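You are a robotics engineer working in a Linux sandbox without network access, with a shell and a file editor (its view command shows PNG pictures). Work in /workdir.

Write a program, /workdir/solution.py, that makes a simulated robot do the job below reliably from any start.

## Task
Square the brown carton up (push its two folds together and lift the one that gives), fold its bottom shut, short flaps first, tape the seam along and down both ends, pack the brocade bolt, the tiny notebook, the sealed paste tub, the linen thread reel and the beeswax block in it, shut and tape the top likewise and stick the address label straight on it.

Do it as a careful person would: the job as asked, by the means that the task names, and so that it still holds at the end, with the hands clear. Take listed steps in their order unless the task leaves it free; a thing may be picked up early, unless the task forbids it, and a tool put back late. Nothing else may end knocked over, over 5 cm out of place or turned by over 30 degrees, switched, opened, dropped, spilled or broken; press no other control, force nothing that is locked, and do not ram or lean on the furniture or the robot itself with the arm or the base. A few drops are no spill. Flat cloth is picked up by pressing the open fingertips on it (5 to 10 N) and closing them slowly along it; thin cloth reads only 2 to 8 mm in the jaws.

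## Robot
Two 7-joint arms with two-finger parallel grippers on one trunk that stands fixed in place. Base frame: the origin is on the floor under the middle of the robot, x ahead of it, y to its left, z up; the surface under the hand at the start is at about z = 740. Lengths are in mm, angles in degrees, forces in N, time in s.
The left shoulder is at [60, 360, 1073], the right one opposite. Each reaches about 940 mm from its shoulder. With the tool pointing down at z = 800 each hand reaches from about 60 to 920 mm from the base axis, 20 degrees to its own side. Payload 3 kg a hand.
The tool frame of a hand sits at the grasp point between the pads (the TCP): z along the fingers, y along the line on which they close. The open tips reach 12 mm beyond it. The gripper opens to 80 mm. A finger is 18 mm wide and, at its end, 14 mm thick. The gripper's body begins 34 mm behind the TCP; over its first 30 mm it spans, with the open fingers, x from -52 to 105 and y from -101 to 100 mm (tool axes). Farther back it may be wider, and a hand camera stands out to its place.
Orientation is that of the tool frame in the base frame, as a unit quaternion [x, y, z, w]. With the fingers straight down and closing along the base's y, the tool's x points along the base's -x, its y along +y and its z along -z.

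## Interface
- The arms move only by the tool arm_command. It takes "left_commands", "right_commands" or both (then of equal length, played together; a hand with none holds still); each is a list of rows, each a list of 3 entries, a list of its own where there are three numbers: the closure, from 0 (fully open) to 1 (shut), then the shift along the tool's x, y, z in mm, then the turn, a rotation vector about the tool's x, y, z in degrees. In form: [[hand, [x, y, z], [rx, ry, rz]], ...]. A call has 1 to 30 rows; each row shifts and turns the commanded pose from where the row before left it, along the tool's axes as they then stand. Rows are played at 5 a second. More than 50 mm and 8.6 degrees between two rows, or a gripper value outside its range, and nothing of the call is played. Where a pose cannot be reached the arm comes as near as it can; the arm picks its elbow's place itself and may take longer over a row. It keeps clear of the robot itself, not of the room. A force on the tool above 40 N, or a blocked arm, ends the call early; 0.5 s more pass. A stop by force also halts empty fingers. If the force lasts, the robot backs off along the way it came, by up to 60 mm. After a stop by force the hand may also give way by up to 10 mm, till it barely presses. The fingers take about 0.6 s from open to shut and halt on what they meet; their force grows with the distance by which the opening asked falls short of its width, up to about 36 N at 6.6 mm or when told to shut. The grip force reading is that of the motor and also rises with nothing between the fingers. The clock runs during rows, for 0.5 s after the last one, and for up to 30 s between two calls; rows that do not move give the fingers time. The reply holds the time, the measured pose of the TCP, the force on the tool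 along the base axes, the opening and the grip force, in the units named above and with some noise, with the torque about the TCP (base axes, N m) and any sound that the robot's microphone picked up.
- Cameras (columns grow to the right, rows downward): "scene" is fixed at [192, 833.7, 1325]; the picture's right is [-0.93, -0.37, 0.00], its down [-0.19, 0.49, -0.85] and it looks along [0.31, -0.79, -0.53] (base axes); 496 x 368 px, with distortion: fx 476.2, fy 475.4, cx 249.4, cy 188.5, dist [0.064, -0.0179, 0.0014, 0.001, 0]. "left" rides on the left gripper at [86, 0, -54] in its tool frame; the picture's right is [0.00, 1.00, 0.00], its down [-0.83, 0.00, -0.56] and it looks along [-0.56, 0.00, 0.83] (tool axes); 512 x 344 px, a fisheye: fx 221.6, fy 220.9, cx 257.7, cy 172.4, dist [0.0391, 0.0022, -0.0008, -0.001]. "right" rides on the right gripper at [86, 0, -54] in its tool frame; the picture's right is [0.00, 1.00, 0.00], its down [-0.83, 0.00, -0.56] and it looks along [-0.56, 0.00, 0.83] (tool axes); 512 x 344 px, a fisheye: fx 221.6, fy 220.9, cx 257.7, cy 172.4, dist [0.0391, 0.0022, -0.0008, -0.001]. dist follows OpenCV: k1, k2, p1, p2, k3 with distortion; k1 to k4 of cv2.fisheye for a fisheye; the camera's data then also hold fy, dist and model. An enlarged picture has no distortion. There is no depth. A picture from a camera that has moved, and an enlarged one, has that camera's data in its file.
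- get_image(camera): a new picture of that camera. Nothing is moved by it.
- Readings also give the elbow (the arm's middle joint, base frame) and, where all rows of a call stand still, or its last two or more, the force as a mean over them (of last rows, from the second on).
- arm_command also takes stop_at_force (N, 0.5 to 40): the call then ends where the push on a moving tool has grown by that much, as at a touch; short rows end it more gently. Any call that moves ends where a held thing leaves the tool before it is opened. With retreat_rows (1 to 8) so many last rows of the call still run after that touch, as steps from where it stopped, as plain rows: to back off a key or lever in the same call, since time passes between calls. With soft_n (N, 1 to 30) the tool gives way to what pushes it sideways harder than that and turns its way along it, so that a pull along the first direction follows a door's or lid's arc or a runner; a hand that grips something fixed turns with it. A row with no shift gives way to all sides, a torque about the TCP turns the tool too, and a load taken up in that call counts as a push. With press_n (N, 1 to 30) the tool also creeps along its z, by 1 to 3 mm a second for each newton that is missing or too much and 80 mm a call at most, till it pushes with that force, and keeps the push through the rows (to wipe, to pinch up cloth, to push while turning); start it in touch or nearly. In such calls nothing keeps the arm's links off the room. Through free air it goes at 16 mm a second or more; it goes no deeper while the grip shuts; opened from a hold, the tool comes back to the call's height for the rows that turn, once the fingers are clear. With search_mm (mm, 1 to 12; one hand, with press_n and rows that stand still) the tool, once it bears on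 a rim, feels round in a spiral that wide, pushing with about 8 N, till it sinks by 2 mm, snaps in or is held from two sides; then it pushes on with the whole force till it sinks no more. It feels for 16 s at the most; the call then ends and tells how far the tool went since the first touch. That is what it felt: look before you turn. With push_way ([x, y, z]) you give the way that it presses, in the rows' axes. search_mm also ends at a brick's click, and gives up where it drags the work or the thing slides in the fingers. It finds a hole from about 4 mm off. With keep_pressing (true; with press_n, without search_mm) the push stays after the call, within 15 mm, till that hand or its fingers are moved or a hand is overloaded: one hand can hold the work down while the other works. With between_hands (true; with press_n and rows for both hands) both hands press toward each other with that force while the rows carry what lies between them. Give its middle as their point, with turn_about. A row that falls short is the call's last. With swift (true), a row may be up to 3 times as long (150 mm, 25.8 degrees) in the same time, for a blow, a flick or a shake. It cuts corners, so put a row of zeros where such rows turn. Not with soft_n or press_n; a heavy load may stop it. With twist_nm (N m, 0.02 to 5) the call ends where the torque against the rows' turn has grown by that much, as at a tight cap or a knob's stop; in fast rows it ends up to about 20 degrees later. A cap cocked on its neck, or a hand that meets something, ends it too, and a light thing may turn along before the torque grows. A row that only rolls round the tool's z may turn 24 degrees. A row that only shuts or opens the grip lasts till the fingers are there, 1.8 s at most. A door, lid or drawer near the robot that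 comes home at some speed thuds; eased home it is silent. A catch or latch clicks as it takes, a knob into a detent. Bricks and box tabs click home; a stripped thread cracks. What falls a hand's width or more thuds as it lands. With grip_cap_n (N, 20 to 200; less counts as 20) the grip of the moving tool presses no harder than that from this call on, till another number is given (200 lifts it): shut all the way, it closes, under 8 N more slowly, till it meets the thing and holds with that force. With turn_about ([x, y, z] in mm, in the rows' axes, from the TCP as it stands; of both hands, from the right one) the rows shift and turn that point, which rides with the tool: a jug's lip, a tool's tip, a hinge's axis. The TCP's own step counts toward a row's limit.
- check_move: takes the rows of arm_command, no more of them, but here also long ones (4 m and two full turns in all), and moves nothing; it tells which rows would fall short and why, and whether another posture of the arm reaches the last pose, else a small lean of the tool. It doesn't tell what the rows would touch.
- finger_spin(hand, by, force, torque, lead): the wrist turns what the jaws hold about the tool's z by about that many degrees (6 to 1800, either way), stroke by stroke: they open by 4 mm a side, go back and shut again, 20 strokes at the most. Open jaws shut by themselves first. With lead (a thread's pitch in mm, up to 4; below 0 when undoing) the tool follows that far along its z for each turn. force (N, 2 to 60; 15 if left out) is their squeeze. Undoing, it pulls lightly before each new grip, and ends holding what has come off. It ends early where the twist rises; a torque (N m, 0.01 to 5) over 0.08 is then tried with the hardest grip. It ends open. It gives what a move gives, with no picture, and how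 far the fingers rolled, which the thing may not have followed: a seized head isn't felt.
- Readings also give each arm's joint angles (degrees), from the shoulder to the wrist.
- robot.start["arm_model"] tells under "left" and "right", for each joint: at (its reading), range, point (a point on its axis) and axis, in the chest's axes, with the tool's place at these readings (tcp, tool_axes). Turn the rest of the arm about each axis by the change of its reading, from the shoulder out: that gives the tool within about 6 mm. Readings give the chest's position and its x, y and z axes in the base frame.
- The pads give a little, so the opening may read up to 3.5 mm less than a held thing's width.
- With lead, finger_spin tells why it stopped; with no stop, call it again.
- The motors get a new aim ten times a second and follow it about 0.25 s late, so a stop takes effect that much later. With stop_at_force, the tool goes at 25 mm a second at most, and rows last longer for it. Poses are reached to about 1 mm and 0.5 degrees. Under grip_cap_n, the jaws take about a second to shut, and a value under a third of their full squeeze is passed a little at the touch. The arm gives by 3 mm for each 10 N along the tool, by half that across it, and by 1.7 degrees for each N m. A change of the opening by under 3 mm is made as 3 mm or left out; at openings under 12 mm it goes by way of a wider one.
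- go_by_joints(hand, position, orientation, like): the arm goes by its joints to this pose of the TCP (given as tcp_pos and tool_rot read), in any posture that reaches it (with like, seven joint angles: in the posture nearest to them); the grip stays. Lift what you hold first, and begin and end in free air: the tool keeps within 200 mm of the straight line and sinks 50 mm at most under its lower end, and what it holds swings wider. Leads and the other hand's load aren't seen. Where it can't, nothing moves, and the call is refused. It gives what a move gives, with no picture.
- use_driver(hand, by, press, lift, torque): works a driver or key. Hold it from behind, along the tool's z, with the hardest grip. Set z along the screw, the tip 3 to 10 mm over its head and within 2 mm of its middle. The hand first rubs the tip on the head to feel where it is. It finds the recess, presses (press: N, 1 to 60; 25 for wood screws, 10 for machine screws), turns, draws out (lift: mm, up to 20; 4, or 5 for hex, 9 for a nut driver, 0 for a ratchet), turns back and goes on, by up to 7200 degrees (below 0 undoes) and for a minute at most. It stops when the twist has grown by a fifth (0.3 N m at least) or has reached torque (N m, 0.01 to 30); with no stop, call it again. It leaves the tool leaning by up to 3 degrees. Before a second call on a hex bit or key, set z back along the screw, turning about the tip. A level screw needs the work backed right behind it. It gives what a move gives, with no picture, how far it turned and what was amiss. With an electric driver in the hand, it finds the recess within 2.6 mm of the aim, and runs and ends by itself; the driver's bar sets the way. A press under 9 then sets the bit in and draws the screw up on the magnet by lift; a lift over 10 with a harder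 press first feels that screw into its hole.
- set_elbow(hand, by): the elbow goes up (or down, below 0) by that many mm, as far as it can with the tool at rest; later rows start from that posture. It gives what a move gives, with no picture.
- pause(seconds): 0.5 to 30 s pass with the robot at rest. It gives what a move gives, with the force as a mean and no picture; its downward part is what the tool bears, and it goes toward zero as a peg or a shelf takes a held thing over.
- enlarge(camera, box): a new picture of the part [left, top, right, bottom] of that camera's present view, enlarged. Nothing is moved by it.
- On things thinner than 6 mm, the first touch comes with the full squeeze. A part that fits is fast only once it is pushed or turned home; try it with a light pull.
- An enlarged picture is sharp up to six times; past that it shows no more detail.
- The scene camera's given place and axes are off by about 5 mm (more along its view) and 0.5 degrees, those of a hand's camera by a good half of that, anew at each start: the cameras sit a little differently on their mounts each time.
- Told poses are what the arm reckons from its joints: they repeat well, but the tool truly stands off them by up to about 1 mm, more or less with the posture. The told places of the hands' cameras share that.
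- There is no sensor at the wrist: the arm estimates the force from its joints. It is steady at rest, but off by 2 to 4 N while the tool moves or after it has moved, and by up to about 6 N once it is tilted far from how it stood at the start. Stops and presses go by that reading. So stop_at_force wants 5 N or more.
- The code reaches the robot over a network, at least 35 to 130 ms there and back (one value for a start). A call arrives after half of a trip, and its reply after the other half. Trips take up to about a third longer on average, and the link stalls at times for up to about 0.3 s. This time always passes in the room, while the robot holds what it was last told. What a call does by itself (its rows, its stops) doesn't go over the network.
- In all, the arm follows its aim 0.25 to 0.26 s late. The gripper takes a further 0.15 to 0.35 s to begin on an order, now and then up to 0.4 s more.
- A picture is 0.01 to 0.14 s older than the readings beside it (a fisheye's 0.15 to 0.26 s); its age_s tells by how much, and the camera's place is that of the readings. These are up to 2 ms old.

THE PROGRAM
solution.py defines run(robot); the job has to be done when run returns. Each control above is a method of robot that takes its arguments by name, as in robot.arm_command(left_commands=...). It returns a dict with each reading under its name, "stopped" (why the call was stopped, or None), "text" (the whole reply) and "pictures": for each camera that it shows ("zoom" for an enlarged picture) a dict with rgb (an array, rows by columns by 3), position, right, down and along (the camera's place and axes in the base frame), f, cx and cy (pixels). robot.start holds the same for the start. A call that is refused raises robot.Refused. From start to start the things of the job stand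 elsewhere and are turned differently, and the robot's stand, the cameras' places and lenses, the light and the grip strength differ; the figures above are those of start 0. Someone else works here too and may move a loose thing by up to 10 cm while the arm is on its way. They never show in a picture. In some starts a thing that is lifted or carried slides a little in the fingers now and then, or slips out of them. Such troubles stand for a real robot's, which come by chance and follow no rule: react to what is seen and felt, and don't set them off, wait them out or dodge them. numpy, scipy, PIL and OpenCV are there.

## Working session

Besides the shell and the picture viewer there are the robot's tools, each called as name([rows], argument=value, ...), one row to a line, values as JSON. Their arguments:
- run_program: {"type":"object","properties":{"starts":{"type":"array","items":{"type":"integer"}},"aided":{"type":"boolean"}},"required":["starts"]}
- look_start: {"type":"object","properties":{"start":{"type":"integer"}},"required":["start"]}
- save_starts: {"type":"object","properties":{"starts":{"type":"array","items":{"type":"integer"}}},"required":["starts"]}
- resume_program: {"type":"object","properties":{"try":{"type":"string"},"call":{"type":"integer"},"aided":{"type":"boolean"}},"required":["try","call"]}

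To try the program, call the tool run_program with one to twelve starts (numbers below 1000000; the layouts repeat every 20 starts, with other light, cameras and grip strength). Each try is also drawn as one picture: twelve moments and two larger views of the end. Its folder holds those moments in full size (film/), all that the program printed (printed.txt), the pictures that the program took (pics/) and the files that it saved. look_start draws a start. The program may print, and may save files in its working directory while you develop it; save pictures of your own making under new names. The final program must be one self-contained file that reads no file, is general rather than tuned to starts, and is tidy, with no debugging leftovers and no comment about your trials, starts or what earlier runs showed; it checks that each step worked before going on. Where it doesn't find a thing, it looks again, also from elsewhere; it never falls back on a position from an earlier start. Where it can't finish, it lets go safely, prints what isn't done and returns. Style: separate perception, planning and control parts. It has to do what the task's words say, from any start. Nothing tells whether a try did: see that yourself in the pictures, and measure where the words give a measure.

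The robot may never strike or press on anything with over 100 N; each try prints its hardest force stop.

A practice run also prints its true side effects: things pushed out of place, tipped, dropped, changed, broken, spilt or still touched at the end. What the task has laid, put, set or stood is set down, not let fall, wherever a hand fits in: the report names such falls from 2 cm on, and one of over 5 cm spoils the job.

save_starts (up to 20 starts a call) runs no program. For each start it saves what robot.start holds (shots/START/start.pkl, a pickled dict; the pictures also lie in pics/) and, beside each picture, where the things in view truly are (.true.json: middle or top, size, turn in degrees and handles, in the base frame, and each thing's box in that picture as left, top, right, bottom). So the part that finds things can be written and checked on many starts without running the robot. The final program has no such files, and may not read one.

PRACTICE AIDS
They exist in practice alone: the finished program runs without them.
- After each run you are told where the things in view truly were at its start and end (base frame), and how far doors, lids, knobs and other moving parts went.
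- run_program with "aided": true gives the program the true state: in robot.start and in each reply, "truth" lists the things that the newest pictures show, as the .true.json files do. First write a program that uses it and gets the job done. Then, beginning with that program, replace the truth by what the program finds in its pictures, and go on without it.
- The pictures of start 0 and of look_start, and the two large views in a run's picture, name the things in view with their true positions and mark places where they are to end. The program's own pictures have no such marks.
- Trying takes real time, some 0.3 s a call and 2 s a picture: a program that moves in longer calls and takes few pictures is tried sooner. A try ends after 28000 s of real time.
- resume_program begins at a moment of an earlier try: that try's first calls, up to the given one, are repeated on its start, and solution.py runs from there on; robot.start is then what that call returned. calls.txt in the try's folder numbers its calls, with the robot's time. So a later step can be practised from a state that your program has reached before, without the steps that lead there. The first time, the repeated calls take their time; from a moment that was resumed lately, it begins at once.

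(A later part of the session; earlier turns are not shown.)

```bash
cd /workdir && cat src/e_poses.py
```

```text
# =============================================================================
# Planning: the hand poses of each step
#
# A "site" is a frame on the table under the carton's middle, with x along the
# seam (away from the robot). `side` is +1 for the left hand, -1 for the right.
# =============================================================================

HANDS = {"left": 1, "right": -1}
TIP = (0, 0, 12)                        # the fingers' end in the tool frame
FRONT_TIP = (9, 0, 12)                  # its edge on the camera's side
CAMERA = vec(86, 0, -54)
CAMERA_TILT = 34.1
SHOULDER, ARM_LENGTH = vec(60, 360, 1073), 700
FOLDED_ARM = 530                        # by how much the elbow can shorten that
WRIST = (88, 207)                       # off the tool's axis, and behind the TCP


def down(bearing):
    """Fingers straight down, the camera standing out toward this bearing."""
    return rz(bearing) @ np.diag([1.0, -1.0, -1.0])


def overreach(hand, hand_pose):
    """By how much the wrist would be farther from the shoulder than the arm comfortably reaches."""
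    x, y, z = apply(inverse(hand_pose), SHOULDER * (1, HANDS[hand], 1))
    return math.hypot(math.hypot(x, y) - WRIST[0], z + WRIST[1]) - ARM_LENGTH


def within_reach(hand, hand_pose):
    """The pose, drawn in toward the shoulder as far as need be."""
    inward = unit((SHOULDER * (1, HANDS[hand], 1) - hand_pose[:3, 3]) * (1, 1, 0))
    trials = (pose(inward * distance) @ hand_pose for distance in range(0, 400, 5))
    return next((trial for trial in trials if overreach(hand, trial) <= 0), hand_pose)


def both(hand_pose, *steps):
    """Ways for the two hands from hand_pose(side, *step)."""
    return {hand: [hand_pose(side, *step) for step in steps] for hand, side in HANDS.items()}


def looking(target, distance, direction, bearing, above=12):
    """The pose whose camera sees the target along `direction`, `above` degrees over the picture's middle."""
    rotation = axes(direction, x=(cosd(bearing), sind(bearing), 0)) @ ry(CAMERA_TILT - above)
    return pose(target - unit(direction) * distance - rotation @ CAMERA, rotation)


def survey_pose(side, x=400):
    return pose((x, side * 215, 1190), ry(6) @ down(180))


def trimming_poses(side, target):
    """Views from three sides, which tell a camera's own offsets from the carton's place."""
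    return [looking(target, 310, (forward, -side * inward, -1), side * bearing)
            for forward, inward, bearing in ((0.45, 0.2, 169), (0.15, 0.2, 90), (-0.1, 0.1, 17))]


def viewing_goods(board, distance=340):
    return looking(board[:3, 3], distance, (0.3, 0, -1), 180, 12)


def watching(side, target, bearing=55, height=430):
    """A view of the carton for the left hand from this bearing, for the right from the opposite one."""
    bearing += 0 if side > 0 else 180
    eye = vec(target[0] + 275 * cosd(bearing), target[1] + 275 * sind(bearing), TABLE_Z + height)
    return looking(target, norm(target - eye), target - eye, bearing)


# Squaring up. `flat` lies under the front wall's middle, with x toward the fold that lifts.

def lifting_fold(angle):
    return vec(HALF_LENGTH + 2 * HALF_WIDTH * cosd(angle) + BOARD * sind(angle), 0,
               BOARD + 2 * HALF_WIDTH * sind(angle) - BOARD * cosd(angle))


def on_flat_carton(side, flat, height):
    """The shut fingers on top of the flat carton, to slide it."""
    x, top = (-30, 9.5) if side > 0 else (160, 12.5)
    return put(flat, (x, 0, top + height), down(90 + 90 * side), TIP)


def on_low_fold(flat, push, height=1.5):
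    """The shut left fingers against the fold that stays down, backing the carton."""
    return put(flat, (-HALF_LENGTH + push, 0, height + 3), down(180), (-9, 0, 9))


def off_rising_wall(flat, angle):
    """The same, but giving way to the end wall once that has risen as far as the hand."""
    corner = vec(43, 0, 54.5)
    shift = ry(-max(0, angle - 49)) @ corner - corner
    return on_low_fold(flat, shift[0], 1.5 + shift[2])


def on_lifting_fold(flat, angle, push, height=2.5):
    """The shut right fingers against the fold that lifts, pushing toward the other one."""
    fold = lifting_fold(angle)
    point = fold - push * unit(fold + vec(HALF_LENGTH, 0, 0)) + vec(0, 0, height)
    return put(flat, point, ry(-3) @ down(0), (-9, 0, 9))


def over_lifting_fold(flat, angle, push, height):
    """The open right hand with one finger behind the lifted fold and the other on the upper wall."""
    point = (lifting_fold(angle)[0] - push, 0, 2 * BOARD + 2 * HALF_WIDTH * sind(angle) + height)
    return put(flat, point, ry(12) @ down(-90), (0, -40, -5))


# Rolling the carton a quarter turn between the two hands. The frames have x toward the robot's right.

@dataclass(frozen=True)
class Roll:
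    half: float         # from the carton's middle to the walls that are squeezed
    heights: tuple      # of its middle, before and after
    lift: float
    grip: tuple         # y and z of the fingers from its middle, before the roll
    twist: float        # of the hands about the squeeze, before the roll

    def carton(self, place, share, lift=0.0):
        height = self.heights[0] + (self.heights[1] - self.heights[0]) * share + lift
        return place @ pose((0, 0, height), rx(-90 * share))

    def way(self, start, end):
        """The carton's place, share of the turn and lift, from where it is taken up to where it is set down."""
        steps = ((0, 0), (0, self.lift / 2), (0.3, self.lift), (0.7, 0.9 * self.lift), (1, 20), (1, 0))
        return [(blend(start, end, share), share, lift) for share, lift in steps]

    def hand(self, side, carton, push, rise=0.0):
        rotation = rx(self.twist) @ ry(-75 * side) @ down(0 if side > 0 else 180)
        return raised(put(carton, (-side * (self.half - push), *self.grip), rotation, FRONT_TIP), rise)

    def beside(self, side, frame):
        """A hand half way between pointing down and squeezing, well clear of the carton."""
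        hand = put(frame, (-side * (self.half + 120), 0, 310), ry(-45 * side) @ down(-90))
        return within_reach("left" if side > 0 else "right", hand)


STAND_UP = Roll(OUTER_LENGTH, (OUTER_WIDTH, BOTTOM_UP - 1), 75, (-20, 47), 35)
TIP_OVER = Roll(OUTER_WIDTH, (BOTTOM_UP + 0.5, ON_END), 65, (-45, 20), 40)
SET_UPRIGHT = Roll(OUTER_WIDTH, (ON_END, UPRIGHT + 2), 60, (-28, 45), 80)


def crosswise(site):
    return site @ turned(rz(-90))


def on_standing_flap(site, height):
    """The right hand on the long flap at -y of the carton that stands bottom up."""
    return put(site, (0, -HALF_WIDTH - BOARD / 2, BOTTOM_UP + RIM + 58 + height), down(0))


# Folding. Heights count from the walls' upper edge, or from the shut flaps' face.

def at_short_flap(side, site, middle, x, height):
    """The open left hand at the far end, the right at the near end; the inner finger does the work."""
    return put(site, (side * x, side * 12, middle + RIM + height), down(90 * side), TIP)


def at_long_flap_edge(side, site, middle, angle, push):
    """The fingers' backs against the free edge of a long flap that stands `angle` outward."""
    point = (0, side * (HALF_WIDTH + 76 * sind(angle) - push), middle + RIM + 1.5 + 76 * cosd(angle))
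    return put(site, point, rx(-20 * side) @ down(90 * side), (-9, 0, 0))


def on_long_flap(side, site, middle, x, angle, push, rotation, tips):
    """The hand with the nearest of its `tips` on the outer face of a long flap that stands `angle` inward."""
    flap = pose((x, side * (HALF_WIDTH + BOARD / 2), middle + LID - BOARD / 2), rx(side * angle))
    rotation, centre = flap[:3, :3].T @ rotation, np.mean(tips, 0)
    proud = max(-side * (rotation @ (tip - centre))[1] for tip in tips)
    return put(site @ flap, (0, side * (BOARD / 2 + proud - push), 53), rotation, centre)


def creasing(side, site, middle, angle, push=0):
    rotation = rx(-side * np.interp(angle, (0, 60), (20, 40))) @ down(90 * side)
    return on_long_flap(side, site, middle, 0, angle, push, rotation, [vec(x, 0, 12) for x in (-9, 9)])


def spreading(side, site, angle, radius=56, rise=0):
    """The shut fingers on the inner face of a top flap that stands `angle` outward."""
    point = (0, side * (HALF_WIDTH + radius * sind(angle)), UPRIGHT + LONG_HINGE - 0.5 + radius * cosd(angle) + rise)
    lean = np.interp(angle, (60, 160), (12, 26))
    return put(site, point, rx(-lean * side) @ down(90 * side), (np.interp(angle, (90, 110), (9, -9)), 0, 12))


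ASTRIDE_OPENING = 47


def astride(site, middle, angle, push=0):
    """The left hand across the seam at the near end, its left finger on the left flap."""
    return on_long_flap(1, site, middle, -75, angle, push, down(180), [vec(0, ASTRIDE_OPENING / 2, 12)])


def on_right_flap(site, middle, angle, push=0):
    """The shut right fingers at the far end, leaning away from the left hand."""
    tips = [vec(x, y, 12) for x in (-9, 9) for y in (-13.5, 13.5)]
    return on_long_flap(-1, site, middle, 86, angle, push, ry(15) @ rx(38) @ down(0), tips)


def beside_seam(site, middle, height):
    """The left hand on the left flap, leaning out of the gun's way."""
    return put(site, (0, 58, middle + LID + height), rx(-40) @ down(90), FRONT_TIP)


# Taping.

GUN_GRIP = pose(HANDLE_GRIP, down(180))         # the right hand in the gun's frame
SHALLOW_GRIP = raised(GUN_GRIP, 12)
ROLLER, GUN_NOSE = vec(141, -50.5, 0), vec(148, -50, -29)
AT_WALL = OUTER_LENGTH + 10                     # the roller's middle, pressing lightly on an end wall
FAR_PITCH, NEAR_PITCH, CUT_PITCHES = 25, -62, (-50, -45, -41, -37)
TAIL = 56                                       # how far the tape is to reach down each end
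BEHIND_CARTON = ((155, 25), (134, -TAIL - 12))  # the roller's way to the tape's beginning


def taping(site, middle, x, height, pitch, yaw=0, y=0):
    """The gun's frame, its roller's middle at x and `height`, its handle leaning `pitch` toward +x."""
    rotation = np.column_stack([(-sind(pitch), 0, -cosd(pitch)), (cosd(pitch), 0, -sind(pitch)), (0, -1, 0)])
    return put(site, (x, y, middle + LID + height), rz(yaw) @ rotation, ROLLER)


def off_feeder(gun, board):
    """Where the gun is to lie for the hand to get down around its handle without meeting the label feeder."""
    shortfall = -90 - apply(inverse(board) @ gun @ GUN_GRIP, (0, -101, 0))[1]
    return pose(board[:3, 1] * max(0, shortfall)) @ gun


def raising_gun(gun, grip):
    """The right hand tips the gun up on its nose before lifting it: held level, it would swing in the jaws."""
    tipped = [gun @ pose(GUN_NOSE - (2.5 * angle, 0, 0), ry(angle)) @ pose(-GUN_NOSE) for angle in (5, 15, 28, 40)]
    hands = [within_reach("right", frame @ grip) for frame in tipped]
    return hands + [within_reach("right", raised(hands[-1], 130))]


def viewing_gun(gun):
    return looking(apply(gun, (-25, -45, 10)), 300, (0.25, 0, -1), yaw_of(gun) + 180, 14)


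# The label: taken by the corner that stands off its feeder, and laid on the right flap.

LABEL_ON_GUN = pose((-10, -153.7, LABEL_Z - GUN_Z))
LABEL_ON_LID = pose((0, -HALF_WIDTH / 2, UPRIGHT + LID))


def on_label(label, slope, height=0, back=0, roll=0):
    """The right hand at the label's corner, pointing along its y and `slope` downward."""
    rotation = ry(-roll) @ axes((0, cosd(slope), -sind(slope)), y=(0, 0, 1))
    return put(label, LABEL_PINCH + (0, 0, height), rotation, (0, 0, 6 + back))


def held_corner(label, slope, height, roll):
    """The frame of the label's corner in the fingers, when the hand is on_label like this."""
    return label @ pose(LABEL_PINCH + (0, 0, height), ry(-roll) @ rx(-slope))


def allowing_for(place, x, y, yaw):
    """Where to aim a label that has shifted and turned about its corner, for it to land on this place."""
    return place @ inverse(pose(LABEL_PINCH + (x, y, 0), rz(yaw)) @ pose(-LABEL_PINCH))


def viewing_label(label):
    return looking(apply(label, (0, 0, 40)), 230, label[:3, :3] @ (0, -0.1, -1), yaw_of(label) + 90, 14)


def pressing_label(label, x, y, height):
    return put(label, (x, y, height), rx(-12) @ down(90), FRONT_TIP)


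# Packing. The hand fits into the carton only lengthwise; crosswise it stays above the rim.

@dataclass(frozen=True)
class Stowage:
    good: Good
    release: np.ndarray     # the left hand in the site's frame
    depth: float            # of the fingertips below the good's top
    turns: tuple            # the turns of the grip about the good that will do
    offset: float = 0.0     # of the grip from the good's middle
    tilt: float = 0.0

    def grips(self, frame):
        """Each pose of the hand on the good at `frame`, with the good's width between the fingers."""
        grip = pose((self.offset, 0, self.good.size[2] / 2 + TIP[2] - self.depth), ry(self.tilt) @ down(180))
        return [(frame @ turned(rz(turn)) @ grip, self.good.size[0 if turn % 180 == 90 else 1])
                for turn in self.turns]


FLOOR = 6.5
OVER_RIM = UPRIGHT + LONG_HINGE - 0.5 - 34      # TCP height at which the hand's body meets the rim
ALL_ROUND = tuple(range(0, 360, 30))
STOWAGES = (Stowage(BOLT, pose((48, -17, OVER_RIM + 3), down(180)), 16, (0, 180), offset=58, tilt=19),
            Stowage(NOTEBOOK, pose((0, -22, FLOOR + 56), down(90)), 14.5, (0, 180), offset=-4),
            Stowage(TUB, pose((0, 44, FLOOR + 37), rx(15) @ down(90)), 19, ALL_ROUND, tilt=15),
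            Stowage(REEL, pose((0, 44, FLOOR + 70), down(90)), 19, ALL_ROUND),
            Stowage(WAX, pose((0, -22, FLOOR + 59), down(90)), 16, (0, 90, 180, 270)))
```

```bash
cd /workdir && sed -n 296,345p src/h_job.py && cat src/g_arms.py && cat src/d_carton.py
```

```text
        If they stand steeply, the right hand folds one first.
        """
        arms, site, middle = self.arms, carton.site, carton.stance
        shut = astride(site, middle, 90)
        if carton.flaps(LONG_FLAPS).min() > (38 if middle == BOTTOM_UP else 62):
            arms.go_look(right=watching(-1, carton.middle, 110))
            arms.travel(opening=OPEN, rest=0, left=raised(shut, 70))
            arms.move(speed=14, left=raised(shut, 16))
            arms.jaws("left", ASTRIDE_OPENING, 2)
            arms.move(speed=7, rest=2, left=raised(shut, -8))
        else:
            arc = [(angle, 0) for angle in range(15, 91, 15)]
            arms.travel(opening={"left": ASTRIDE_OPENING, "right": 0}, rest=0,
                        left=raised(astride(site, middle, 0, -110), 90), right=on_right_flap(site, middle, 0, -25))
            arms.move(speed=11, right=[on_right_flap(site, middle, *step) for step in (*arc, (90, 4))])
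            arms.move(left=astride(site, middle, 0, -25))
            arms.move(speed=11, left=[astride(site, middle, *step) for step in arc[:-1]])
            arms.move(speed=7, rest=2, left=[shut, raised(shut, -8)])
            arms.move(right=[on_right_flap(site, middle, 90, -40), pose((0, -90, 130)) @ arms.aim["right"]])
            arms.go_look(right=watching(-1, carton.middle, 110))
        require(8 < arms.force("left")[2] < 36, "the flaps do not lie as they should under the left hand")
        shut = carton.bent(LONG_FLAPS, SHUT)
        self.expect(shut)
        held = self.sight_carton(self.eyes.look("right")) or shut
        self.expect(held.bent(LONG_FLAPS, SHUT, 0, 90))
        return held

    def holds_gun(self):
        return self.gun_grip is not None and self.arms.asked["right"] == 0 and self.arms.opening("right") > 15

    def reach_for_gun(self):
        """Bring the right hand over the gun's handle, looking till it stays put. Gives the gun's frame."""
        arms, gun = self.arms, self.gun
        for _ in range(TRIES):
            arms.go_look(opening=44, right=viewing_gun(gun))
            found = find_gun(self.eyes.look("right"))
            if found is None:
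                arms.go_look(right=survey_pose(-1))
                found = find_gun(self.eyes.look("right"))
                require(found is not None, "the tape gun is not to be seen")
            moved, gun = gap(found, gun)[0], found
            if moved < 40:
                arms.travel(height=900, right=raised(gun @ SHALLOW_GRIP, 33))
                found = follow_handle(self.eyes.look("right"), gun)
                if found is not None and abs(apply(inverse(gun) @ found, HANDLE_GRIP)[1] - HANDLE_GRIP[1]) < 5:
                    return gun
        raise Trouble("the tape gun does not stay put")

    def grip_gun(self, hand):
# =============================================================================
# Control: the arms and their cameras
# =============================================================================

OPEN = 80.0
SAFE_Z = 1060.0         # a TCP height at which a hand passes over everything on the table
WRIST_MIDDLE = 96       # the left hand's bearing in the middle of its wrist's range


def bearing_and_lean(hand_pose):
    """Split a hand's rotation into from_rotvec(lean) @ down(bearing)."""
    z = hand_pose[:3, 2]
    lean = unit(np.cross((0, 0, -1), z)) * math.degrees(math.acos(np.clip(-z[2], -1, 1)))
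    return yaw_of(from_rotvec(-lean) @ hand_pose[:3, :3]), lean


def paced(ways, speed, turn, landing=8.0, gain=14.0):
    """One pose a row for each hand, along ways that they cover together; slower at corners and ends."""
    legs = []
    for i in range(len(next(iter(ways.values()))) - 1):
        gaps = np.array([gap(way[i], way[i + 1]) for way in ways.values()])
        length = max(gaps[:, 0].max(), gaps[:, 1].max() * speed / turn)
        if length > 0.05:
            legs.append((i, length, np.array([way[i + 1][:3, 3] - way[i][:3, 3] for way in ways.values()]) / length))
    paces = [gain] + [min(speed, gain / max(1e-3, np.linalg.norm(after[2] - before[2], axis=1).max()))
                      for before, after in zip(legs, legs[1:])] + [landing / 2]
    for k in range(len(legs) - 1, 0, -1):
        paces[k] = min(paces[k], math.sqrt(paces[k + 1] ** 2 + 2 * gain * legs[k][1]))
    rows = {hand: [] for hand in ways}
    for k, (i, length, _) in enumerate(legs):
        marks = np.linspace(0, length, 41)
        middles = (marks[1:] + marks[:-1]) / 2
        braking = 0.6 * gain if k == len(legs) - 1 else gain
        pace = np.minimum(np.sqrt(paces[k] ** 2 + 2 * gain * middles),
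                          np.sqrt(paces[k + 1] ** 2 + 2 * braking * (length - middles)))
        clock = np.concatenate([[0], np.cumsum(np.diff(marks) / np.minimum(pace, speed))])
        count = max(1, math.ceil(clock[-1] - 1e-3))
        for share in np.interp(np.linspace(0, clock[-1], count + 1)[1:], clock, marks) / length:
            for hand, way in ways.items():
                rows[hand].append(blend(way[i], way[i + 1], share))
    return rows


class Arms:
    """Moves the hands through poses in the base frame, and keeps the latest readings."""

    def __init__(self, robot):
        self.robot, self.reading = robot, robot.start
        self.aim = {hand: self.pose(hand) for hand in HANDS}
        self.bearing = {hand: wrap(bearing_and_lean(self.aim[hand])[0], side * WRIST_MIDDLE)
                        for hand, side in HANDS.items()}
        self.asked = dict.fromkeys(HANDS, OPEN)
        self.sounds = []

    def pose(self, hand):
        return pose(self.reading[hand + "_tcp_pos"], Rotation.from_quat(self.reading[hand + "_tool_rot"]).as_matrix())

    def force(self, hand):
        return vec(*self.reading[hand + "_force"])

    def opening(self, hand):
        return self.reading[hand + "_opening"]

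    def call(self, name, **arguments):
        try:
            reply = getattr(self.robot, name)(**arguments)
        except self.robot.Refused as refusal:
            raise Trouble(f"{name} was refused: {refusal}") from None
        if "left_tcp_pos" in reply:
            self.reading = reply
        for line in reply["text"].splitlines():
            if line.startswith("heard:"):
                self.sounds += line[6:].replace(",", " ").split()
        return reply

    def heard(self):
        """The sounds since this was last asked."""
        sounds, self.sounds = self.sounds, []
        return sounds

    def set_aim(self, hand, aim):
        self.aim[hand] = aim
        self.bearing[hand] = wrap(bearing_and_lean(aim)[0], self.bearing[hand])

    def settle(self, *hands):
        """In free air: allow for most of what these hands stand off their aims."""
        for hand in hands:
            self.set_aim(hand, blend(self.aim[hand], self.pose(hand), 0.6))

    def play(self, rows, options, exact):
        """One call with these poses as its rows. False if it ended at the touch that was asked for."""
        commands, before = {}, dict(self.aim)
        for hand, poses in rows.items():
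            steps = [inverse(first) @ second for first, second in zip([before[hand]] + poses, poses)]
            commands[hand + "_commands"] = [
                [1 - self.asked[hand] / OPEN, step[:3, 3].tolist(), to_rotvec(step[:3, :3]).tolist()] for step in steps]
        stopped = self.call("arm_command", **commands, **options)["stopped"]
        short = []
        for hand, poses in rows.items():
            distance, angle = gap(poses[-1], self.pose(hand))
            if stopped or distance > 6 + 0.5 * norm(self.force(hand)) or angle > 6:
                nearest = min(range(len(poses)), key=lambda i: sum(gap(poses[i], self.pose(hand))))
                poses = poses[:nearest + 1] + [self.pose(hand)]
                short.append(hand)
            for aim in poses:
                self.set_aim(hand, aim)
        if stopped and "stop_at_force" in options:
            return False
        require(not stopped, stopped)
        require(not (short and exact), f"the {' and '.join(short)} hand fell short")
        return True

    def move(self, speed=45, turn=8, rest=0, opening=None, options=None, exact=True, **ways):
        """Take each hand through its pose or poses, at up to `speed` mm and `turn` degrees a row.

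        `rest` still rows follow. `opening` is one for all these hands, or a dict by hand.
        Unless the move is `exact`, a hand may end short of its pose.
        """
        ways = {hand: way if isinstance(way, list) else [way] for hand, way in ways.items()}
        if opening is not None:
            self.asked.update(opening if isinstance(opening, dict) else dict.fromkeys(ways, opening))
        count = max(map(len, ways.values()))
        ways = {hand: [self.aim[hand]] + way + way[-1:] * (count - len(way)) for hand, way in ways.items()}
        rows = paced(ways, speed, turn)
        rows = {hand: (rows[hand] + way[-1:] * rest) or way[-1:] for hand, way in ways.items()}
        total = max(map(len, rows.values()))
        return all(self.play({hand: poses[first:first + 30] for hand, poses in rows.items()}, options or {}, exact)
                   for first in range(0, total, 30))

    def jaws(self, hand, opening, rest=1, **options):
        self.move(opening=opening, rest=rest, options=options, **{hand: self.aim[hand]})
        return self.opening(hand)

    def way_over(self, hand, goal, height):
        """Up, across and down to the goal, the wrist turning the way that its range allows."""
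        start = self.aim[hand]
        bearing, lean = bearing_and_lean(goal)
        first = vec(*start[:2, 3], max(start[2, 3], height), self.bearing[hand], *bearing_and_lean(start)[1])
        last = vec(*goal[:2, 3], max(goal[2, 3], height), wrap(bearing, HANDS[hand] * WRIST_MIDDLE), *lean)
        return [within_reach(hand, pose(v[:3], from_rotvec(v[4:]) @ down(v[3])))
                for v in np.linspace(first, last, 4)] + [goal]

    def travel(self, height=SAFE_Z, rest=1, opening=None, exact=True, **goals):
        """Take each hand through free air to its pose, or to the first of its poses and on through them."""
        ways = {}
        for hand, goal in goals.items():
            goal = goal if isinstance(goal, list) else [goal]
            ways[hand] = self.way_over(hand, goal[0], height) + goal[1:]
        self.move(rest=rest, opening=opening, exact=exact, **ways)
        self.settle(*goals)

    def go_look(self, height=SAFE_Z, opening=None, **goals):
        """Travel as near to these viewing poses as the arms reach."""
        self.travel(height, 1, opening, False, **{hand: within_reach(hand, goal) for hand, goal in goals.items()})

    def untwist(self):
        """High in free air: bring a shoulder that has wound up back to a plain posture."""
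        for hand in HANDS:
            here, joints = self.pose(hand), self.reading[hand + "_joint angles"]
            if abs(joints[2]) > 65:
                with suppress(Trouble):
                    self.call("go_by_joints", hand=hand, position=here[:3, 3].tolist(),
                              orientation=Rotation.from_matrix(here[:3, :3]).as_quat().tolist(),
                              like=[wrap(joints[0] + joints[2]), 0, 0, joints[3], 0, *joints[5:]])
                    self.set_aim(hand, here)


class Eyes:
    """Takes the hand cameras' pictures, and knows each camera's colour gains and its trim on the mount."""

    def __init__(self, arms):
        self.arms, self.gains, self.trims = arms, {}, {}

    def shoot(self, hand):
        picture = dict(self.arms.call("get_image", camera=hand)["pictures"][hand], opening=self.arms.opening(hand))
        if hand not in self.gains:
            self.gains[hand] = colour_gains(View(picture))
        return hand, picture

    def views(self, shots):
        return [View(picture, self.trims.get(hand), self.gains[hand]) for hand, picture in shots]

    def look(self, *hands):
        return self.views([self.shoot(hand) for hand in hands])

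    def hands(self):
        return [(shape, self.arms.pose(hand)) for hand in HANDS for shape in HAND_SHAPES]


# =============================================================================
# Perception: following the carton through its states
# =============================================================================

HAND_SHAPES = (block(-33, 33, -103, 103, -108, -32), drum(55, -330, -108), block(-11, 11, -56, 56, -34, 14),
               block(20, 112, -18, 18, -100, -44))
SHUT = 90.0
LYING, BOTTOM_UP, ON_END, UPRIGHT = 0.0, 126.5, HALF_LENGTH + BOARD, 52.5   # standing: its middle's height
SHEAR, LONG_FLAPS, SHORT_FLAPS = 3, (4, 6), (5, 7)                          # places among a carton's values


@dataclass
class Carton:
    """The carton lying as a tube, or standing on its top flaps, on an end wall or on its bottom.

    The values are x, y, yaw, the shear angle, and the angles of the upper (on end: the far) flaps.
    `loose` maps the place of each angle that is not known well to the values it may have.
    """
    stance: float
    values: np.ndarray
    loose: dict = field(default_factory=dict)

    @property
    def site(self):
        return level(self.values[0], self.values[1], TABLE_Z, self.values[2])

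    @property
    def shear(self):
        return self.values[SHEAR]

    @property
    def middle(self):
        if self.stance == LYING:
            return apply(self.site, (HALF_WIDTH * cosd(self.shear), 0, HALF_WIDTH * sind(self.shear)))
        return apply(self.site, (0, 0, self.stance))

    def flaps(self, places):
        return self.values[list(places)]

    def parts(self, values):
        if self.stance == LYING:
            return lying_carton(values)
        x, y, yaw, shear = values[:4]
        frame = level(x, y, TABLE_Z + self.stance, yaw)
        if self.stance == ON_END:
            frame = frame @ turned(rx(90 - shear) @ ry(90))
        return carton_parts(frame, shear, np.full(4, SHUT if self.stance == UPRIGHT else 0.0), values[4:])

    def moved(self, site, stance=None):
        values = vec(site[0, 3], site[1, 3], yaw_of(site), *self.values[3:])
        return Carton(self.stance if stance is None else stance, values, self.loose)

    def bent(self, places, angle, lowest=None, highest=None):
        """The carton with these angles changed; with a range given, they may be anywhere in it."""
        values, loose = self.values.copy(), dict(self.loose)
        values[list(places)] = angle
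        if lowest is not None:
            loose.update({place: np.arange(lowest, highest + 1, 5.0) for place in places})
        return Carton(self.stance, values, loose)


def evidence(views, parts, hiding, only=None):
    """How much the pictures speak for the model's edges (or for those of the parts `only`)."""
    total = 0.0
    for view in views:
        edges = Edges(view, parts, hiding)
        offset, strength = edges.search(view.project(edges.points(parts)), 4, brown=True)
        vote = np.minimum(strength / 0.15, 1) * np.exp(-(offset / 2.5) ** 2) - np.where(edges.outer, 0.5, 0.3)
        total += vote.sum() if only is None else vote[np.isin(edges.part, only)].sum()
    return total


def likely_places(views, model, values, hiding, count=3):
    """The model's values, shifted and turned to where its outline best parts card from surroundings."""
    shifts = np.mgrid[-132:133:6, -132:133:6, 0:1].reshape(3, -1).T
    cards = [cv2.GaussianBlur(card_like(view.smooth), (0, 0), 1.5) for view in views]
    ranked = []
    for turn in range(-36, 37, 6):
        trial = np.array(values, float)
        trial[2] += turn
        parts, score = model(trial), np.zeros(len(shifts))
        for view, card in zip(views, cards):
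            edges = Edges(view, parts, hiding)
            points, outward = edges.points(parts)[edges.outer][::2], edges.outward[edges.outer][::2]
            if len(points):
                pixels = view.project(points + shifts[:, None])
                inside, outside = (cv2.remap(card, np.float32(pixels + outward * k), None, cv2.INTER_LINEAR)
                                   for k in (-4, 4))
                score += ((inside - outside) * view.shows(pixels)).sum(1)
        trial[:2] += shifts[score.argmax(), :2]
        ranked.append((score.max(), trial))
    return [trial for _, trial in sorted(ranked, key=lambda item: -item[0])[:count]]


def follow_carton(views, guesses, hiding=(), enough=0.62):
    """The carton and its fit, beginning at each guess, and searching around them if it is not there."""
    def settle(guess, values):
        spread = vec(15, 15, 8, 2, *[0 if guess.stance == LYING else 3] * 4)
        spread[list(guess.loose)] = 10
        values = fit(views, guess.parts, values, spread, (9, 6, 4), hiding, brown=True).values
        for _ in range(2):
            for place, angles in guess.loose.items():
                trials = [np.concatenate([values[:place], [angle], values[place + 1:]]) for angle in angles]
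                only = None if place == SHEAR else [3 * (place - 4) + 1]
                values = max(trials, key=lambda trial: evidence(views, guess.parts(trial), hiding, only))
            found = fit(views, guess.parts, values, spread, (6, 4, 3, 2, 2), hiding, brown=True)
            values = found.values
        return Carton(guess.stance, found.values), found

    results = []
    for guess in guesses:
        results.append(settle(guess, guess.values))
        if results[-1][1].support >= enough:
            return results[-1]
    results += [settle(guess, place) for guess in guesses
                for place in likely_places(views, guess.parts, guess.values, hiding)]
    return max(results, key=lambda result: result[1].support * min(result[1].count, 100))



def tape_cover(views, carton):
    """The shares of the seam, and of the first 40 mm down the two ends, that are seen to be taped."""
    def taped(x, drop):
        middle = apply(carton.site, (x, 0, carton.stance + LID - drop))
        normal, along = carton.site[:3, [0, 2] if drop else [2, 0]].T
        normal = normal * (np.sign(x) if drop else 1)
        view = max(views, key=lambda v: normal @ (v.pose[:3, 3] - middle) / norm(v.pose[:3, 3] - middle) ** 3)

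        def redness(y):
            a, b = np.mgrid[-4:5:2, y - 7:y + 8:2][..., None]
            return -greenness(view.colours(view.project(middle + a * along + b * carton.site[:3, 1])).mean((0, 1)))

        return redness(0) - max(redness(-39), redness(39)) > 0.018

    return (np.mean([taped(x, 0) for x in range(-100, 101, 20)]),
            np.mean([taped(end * OUTER_LENGTH, drop) for end in (1, -1) for drop in (16, 33)]))
```

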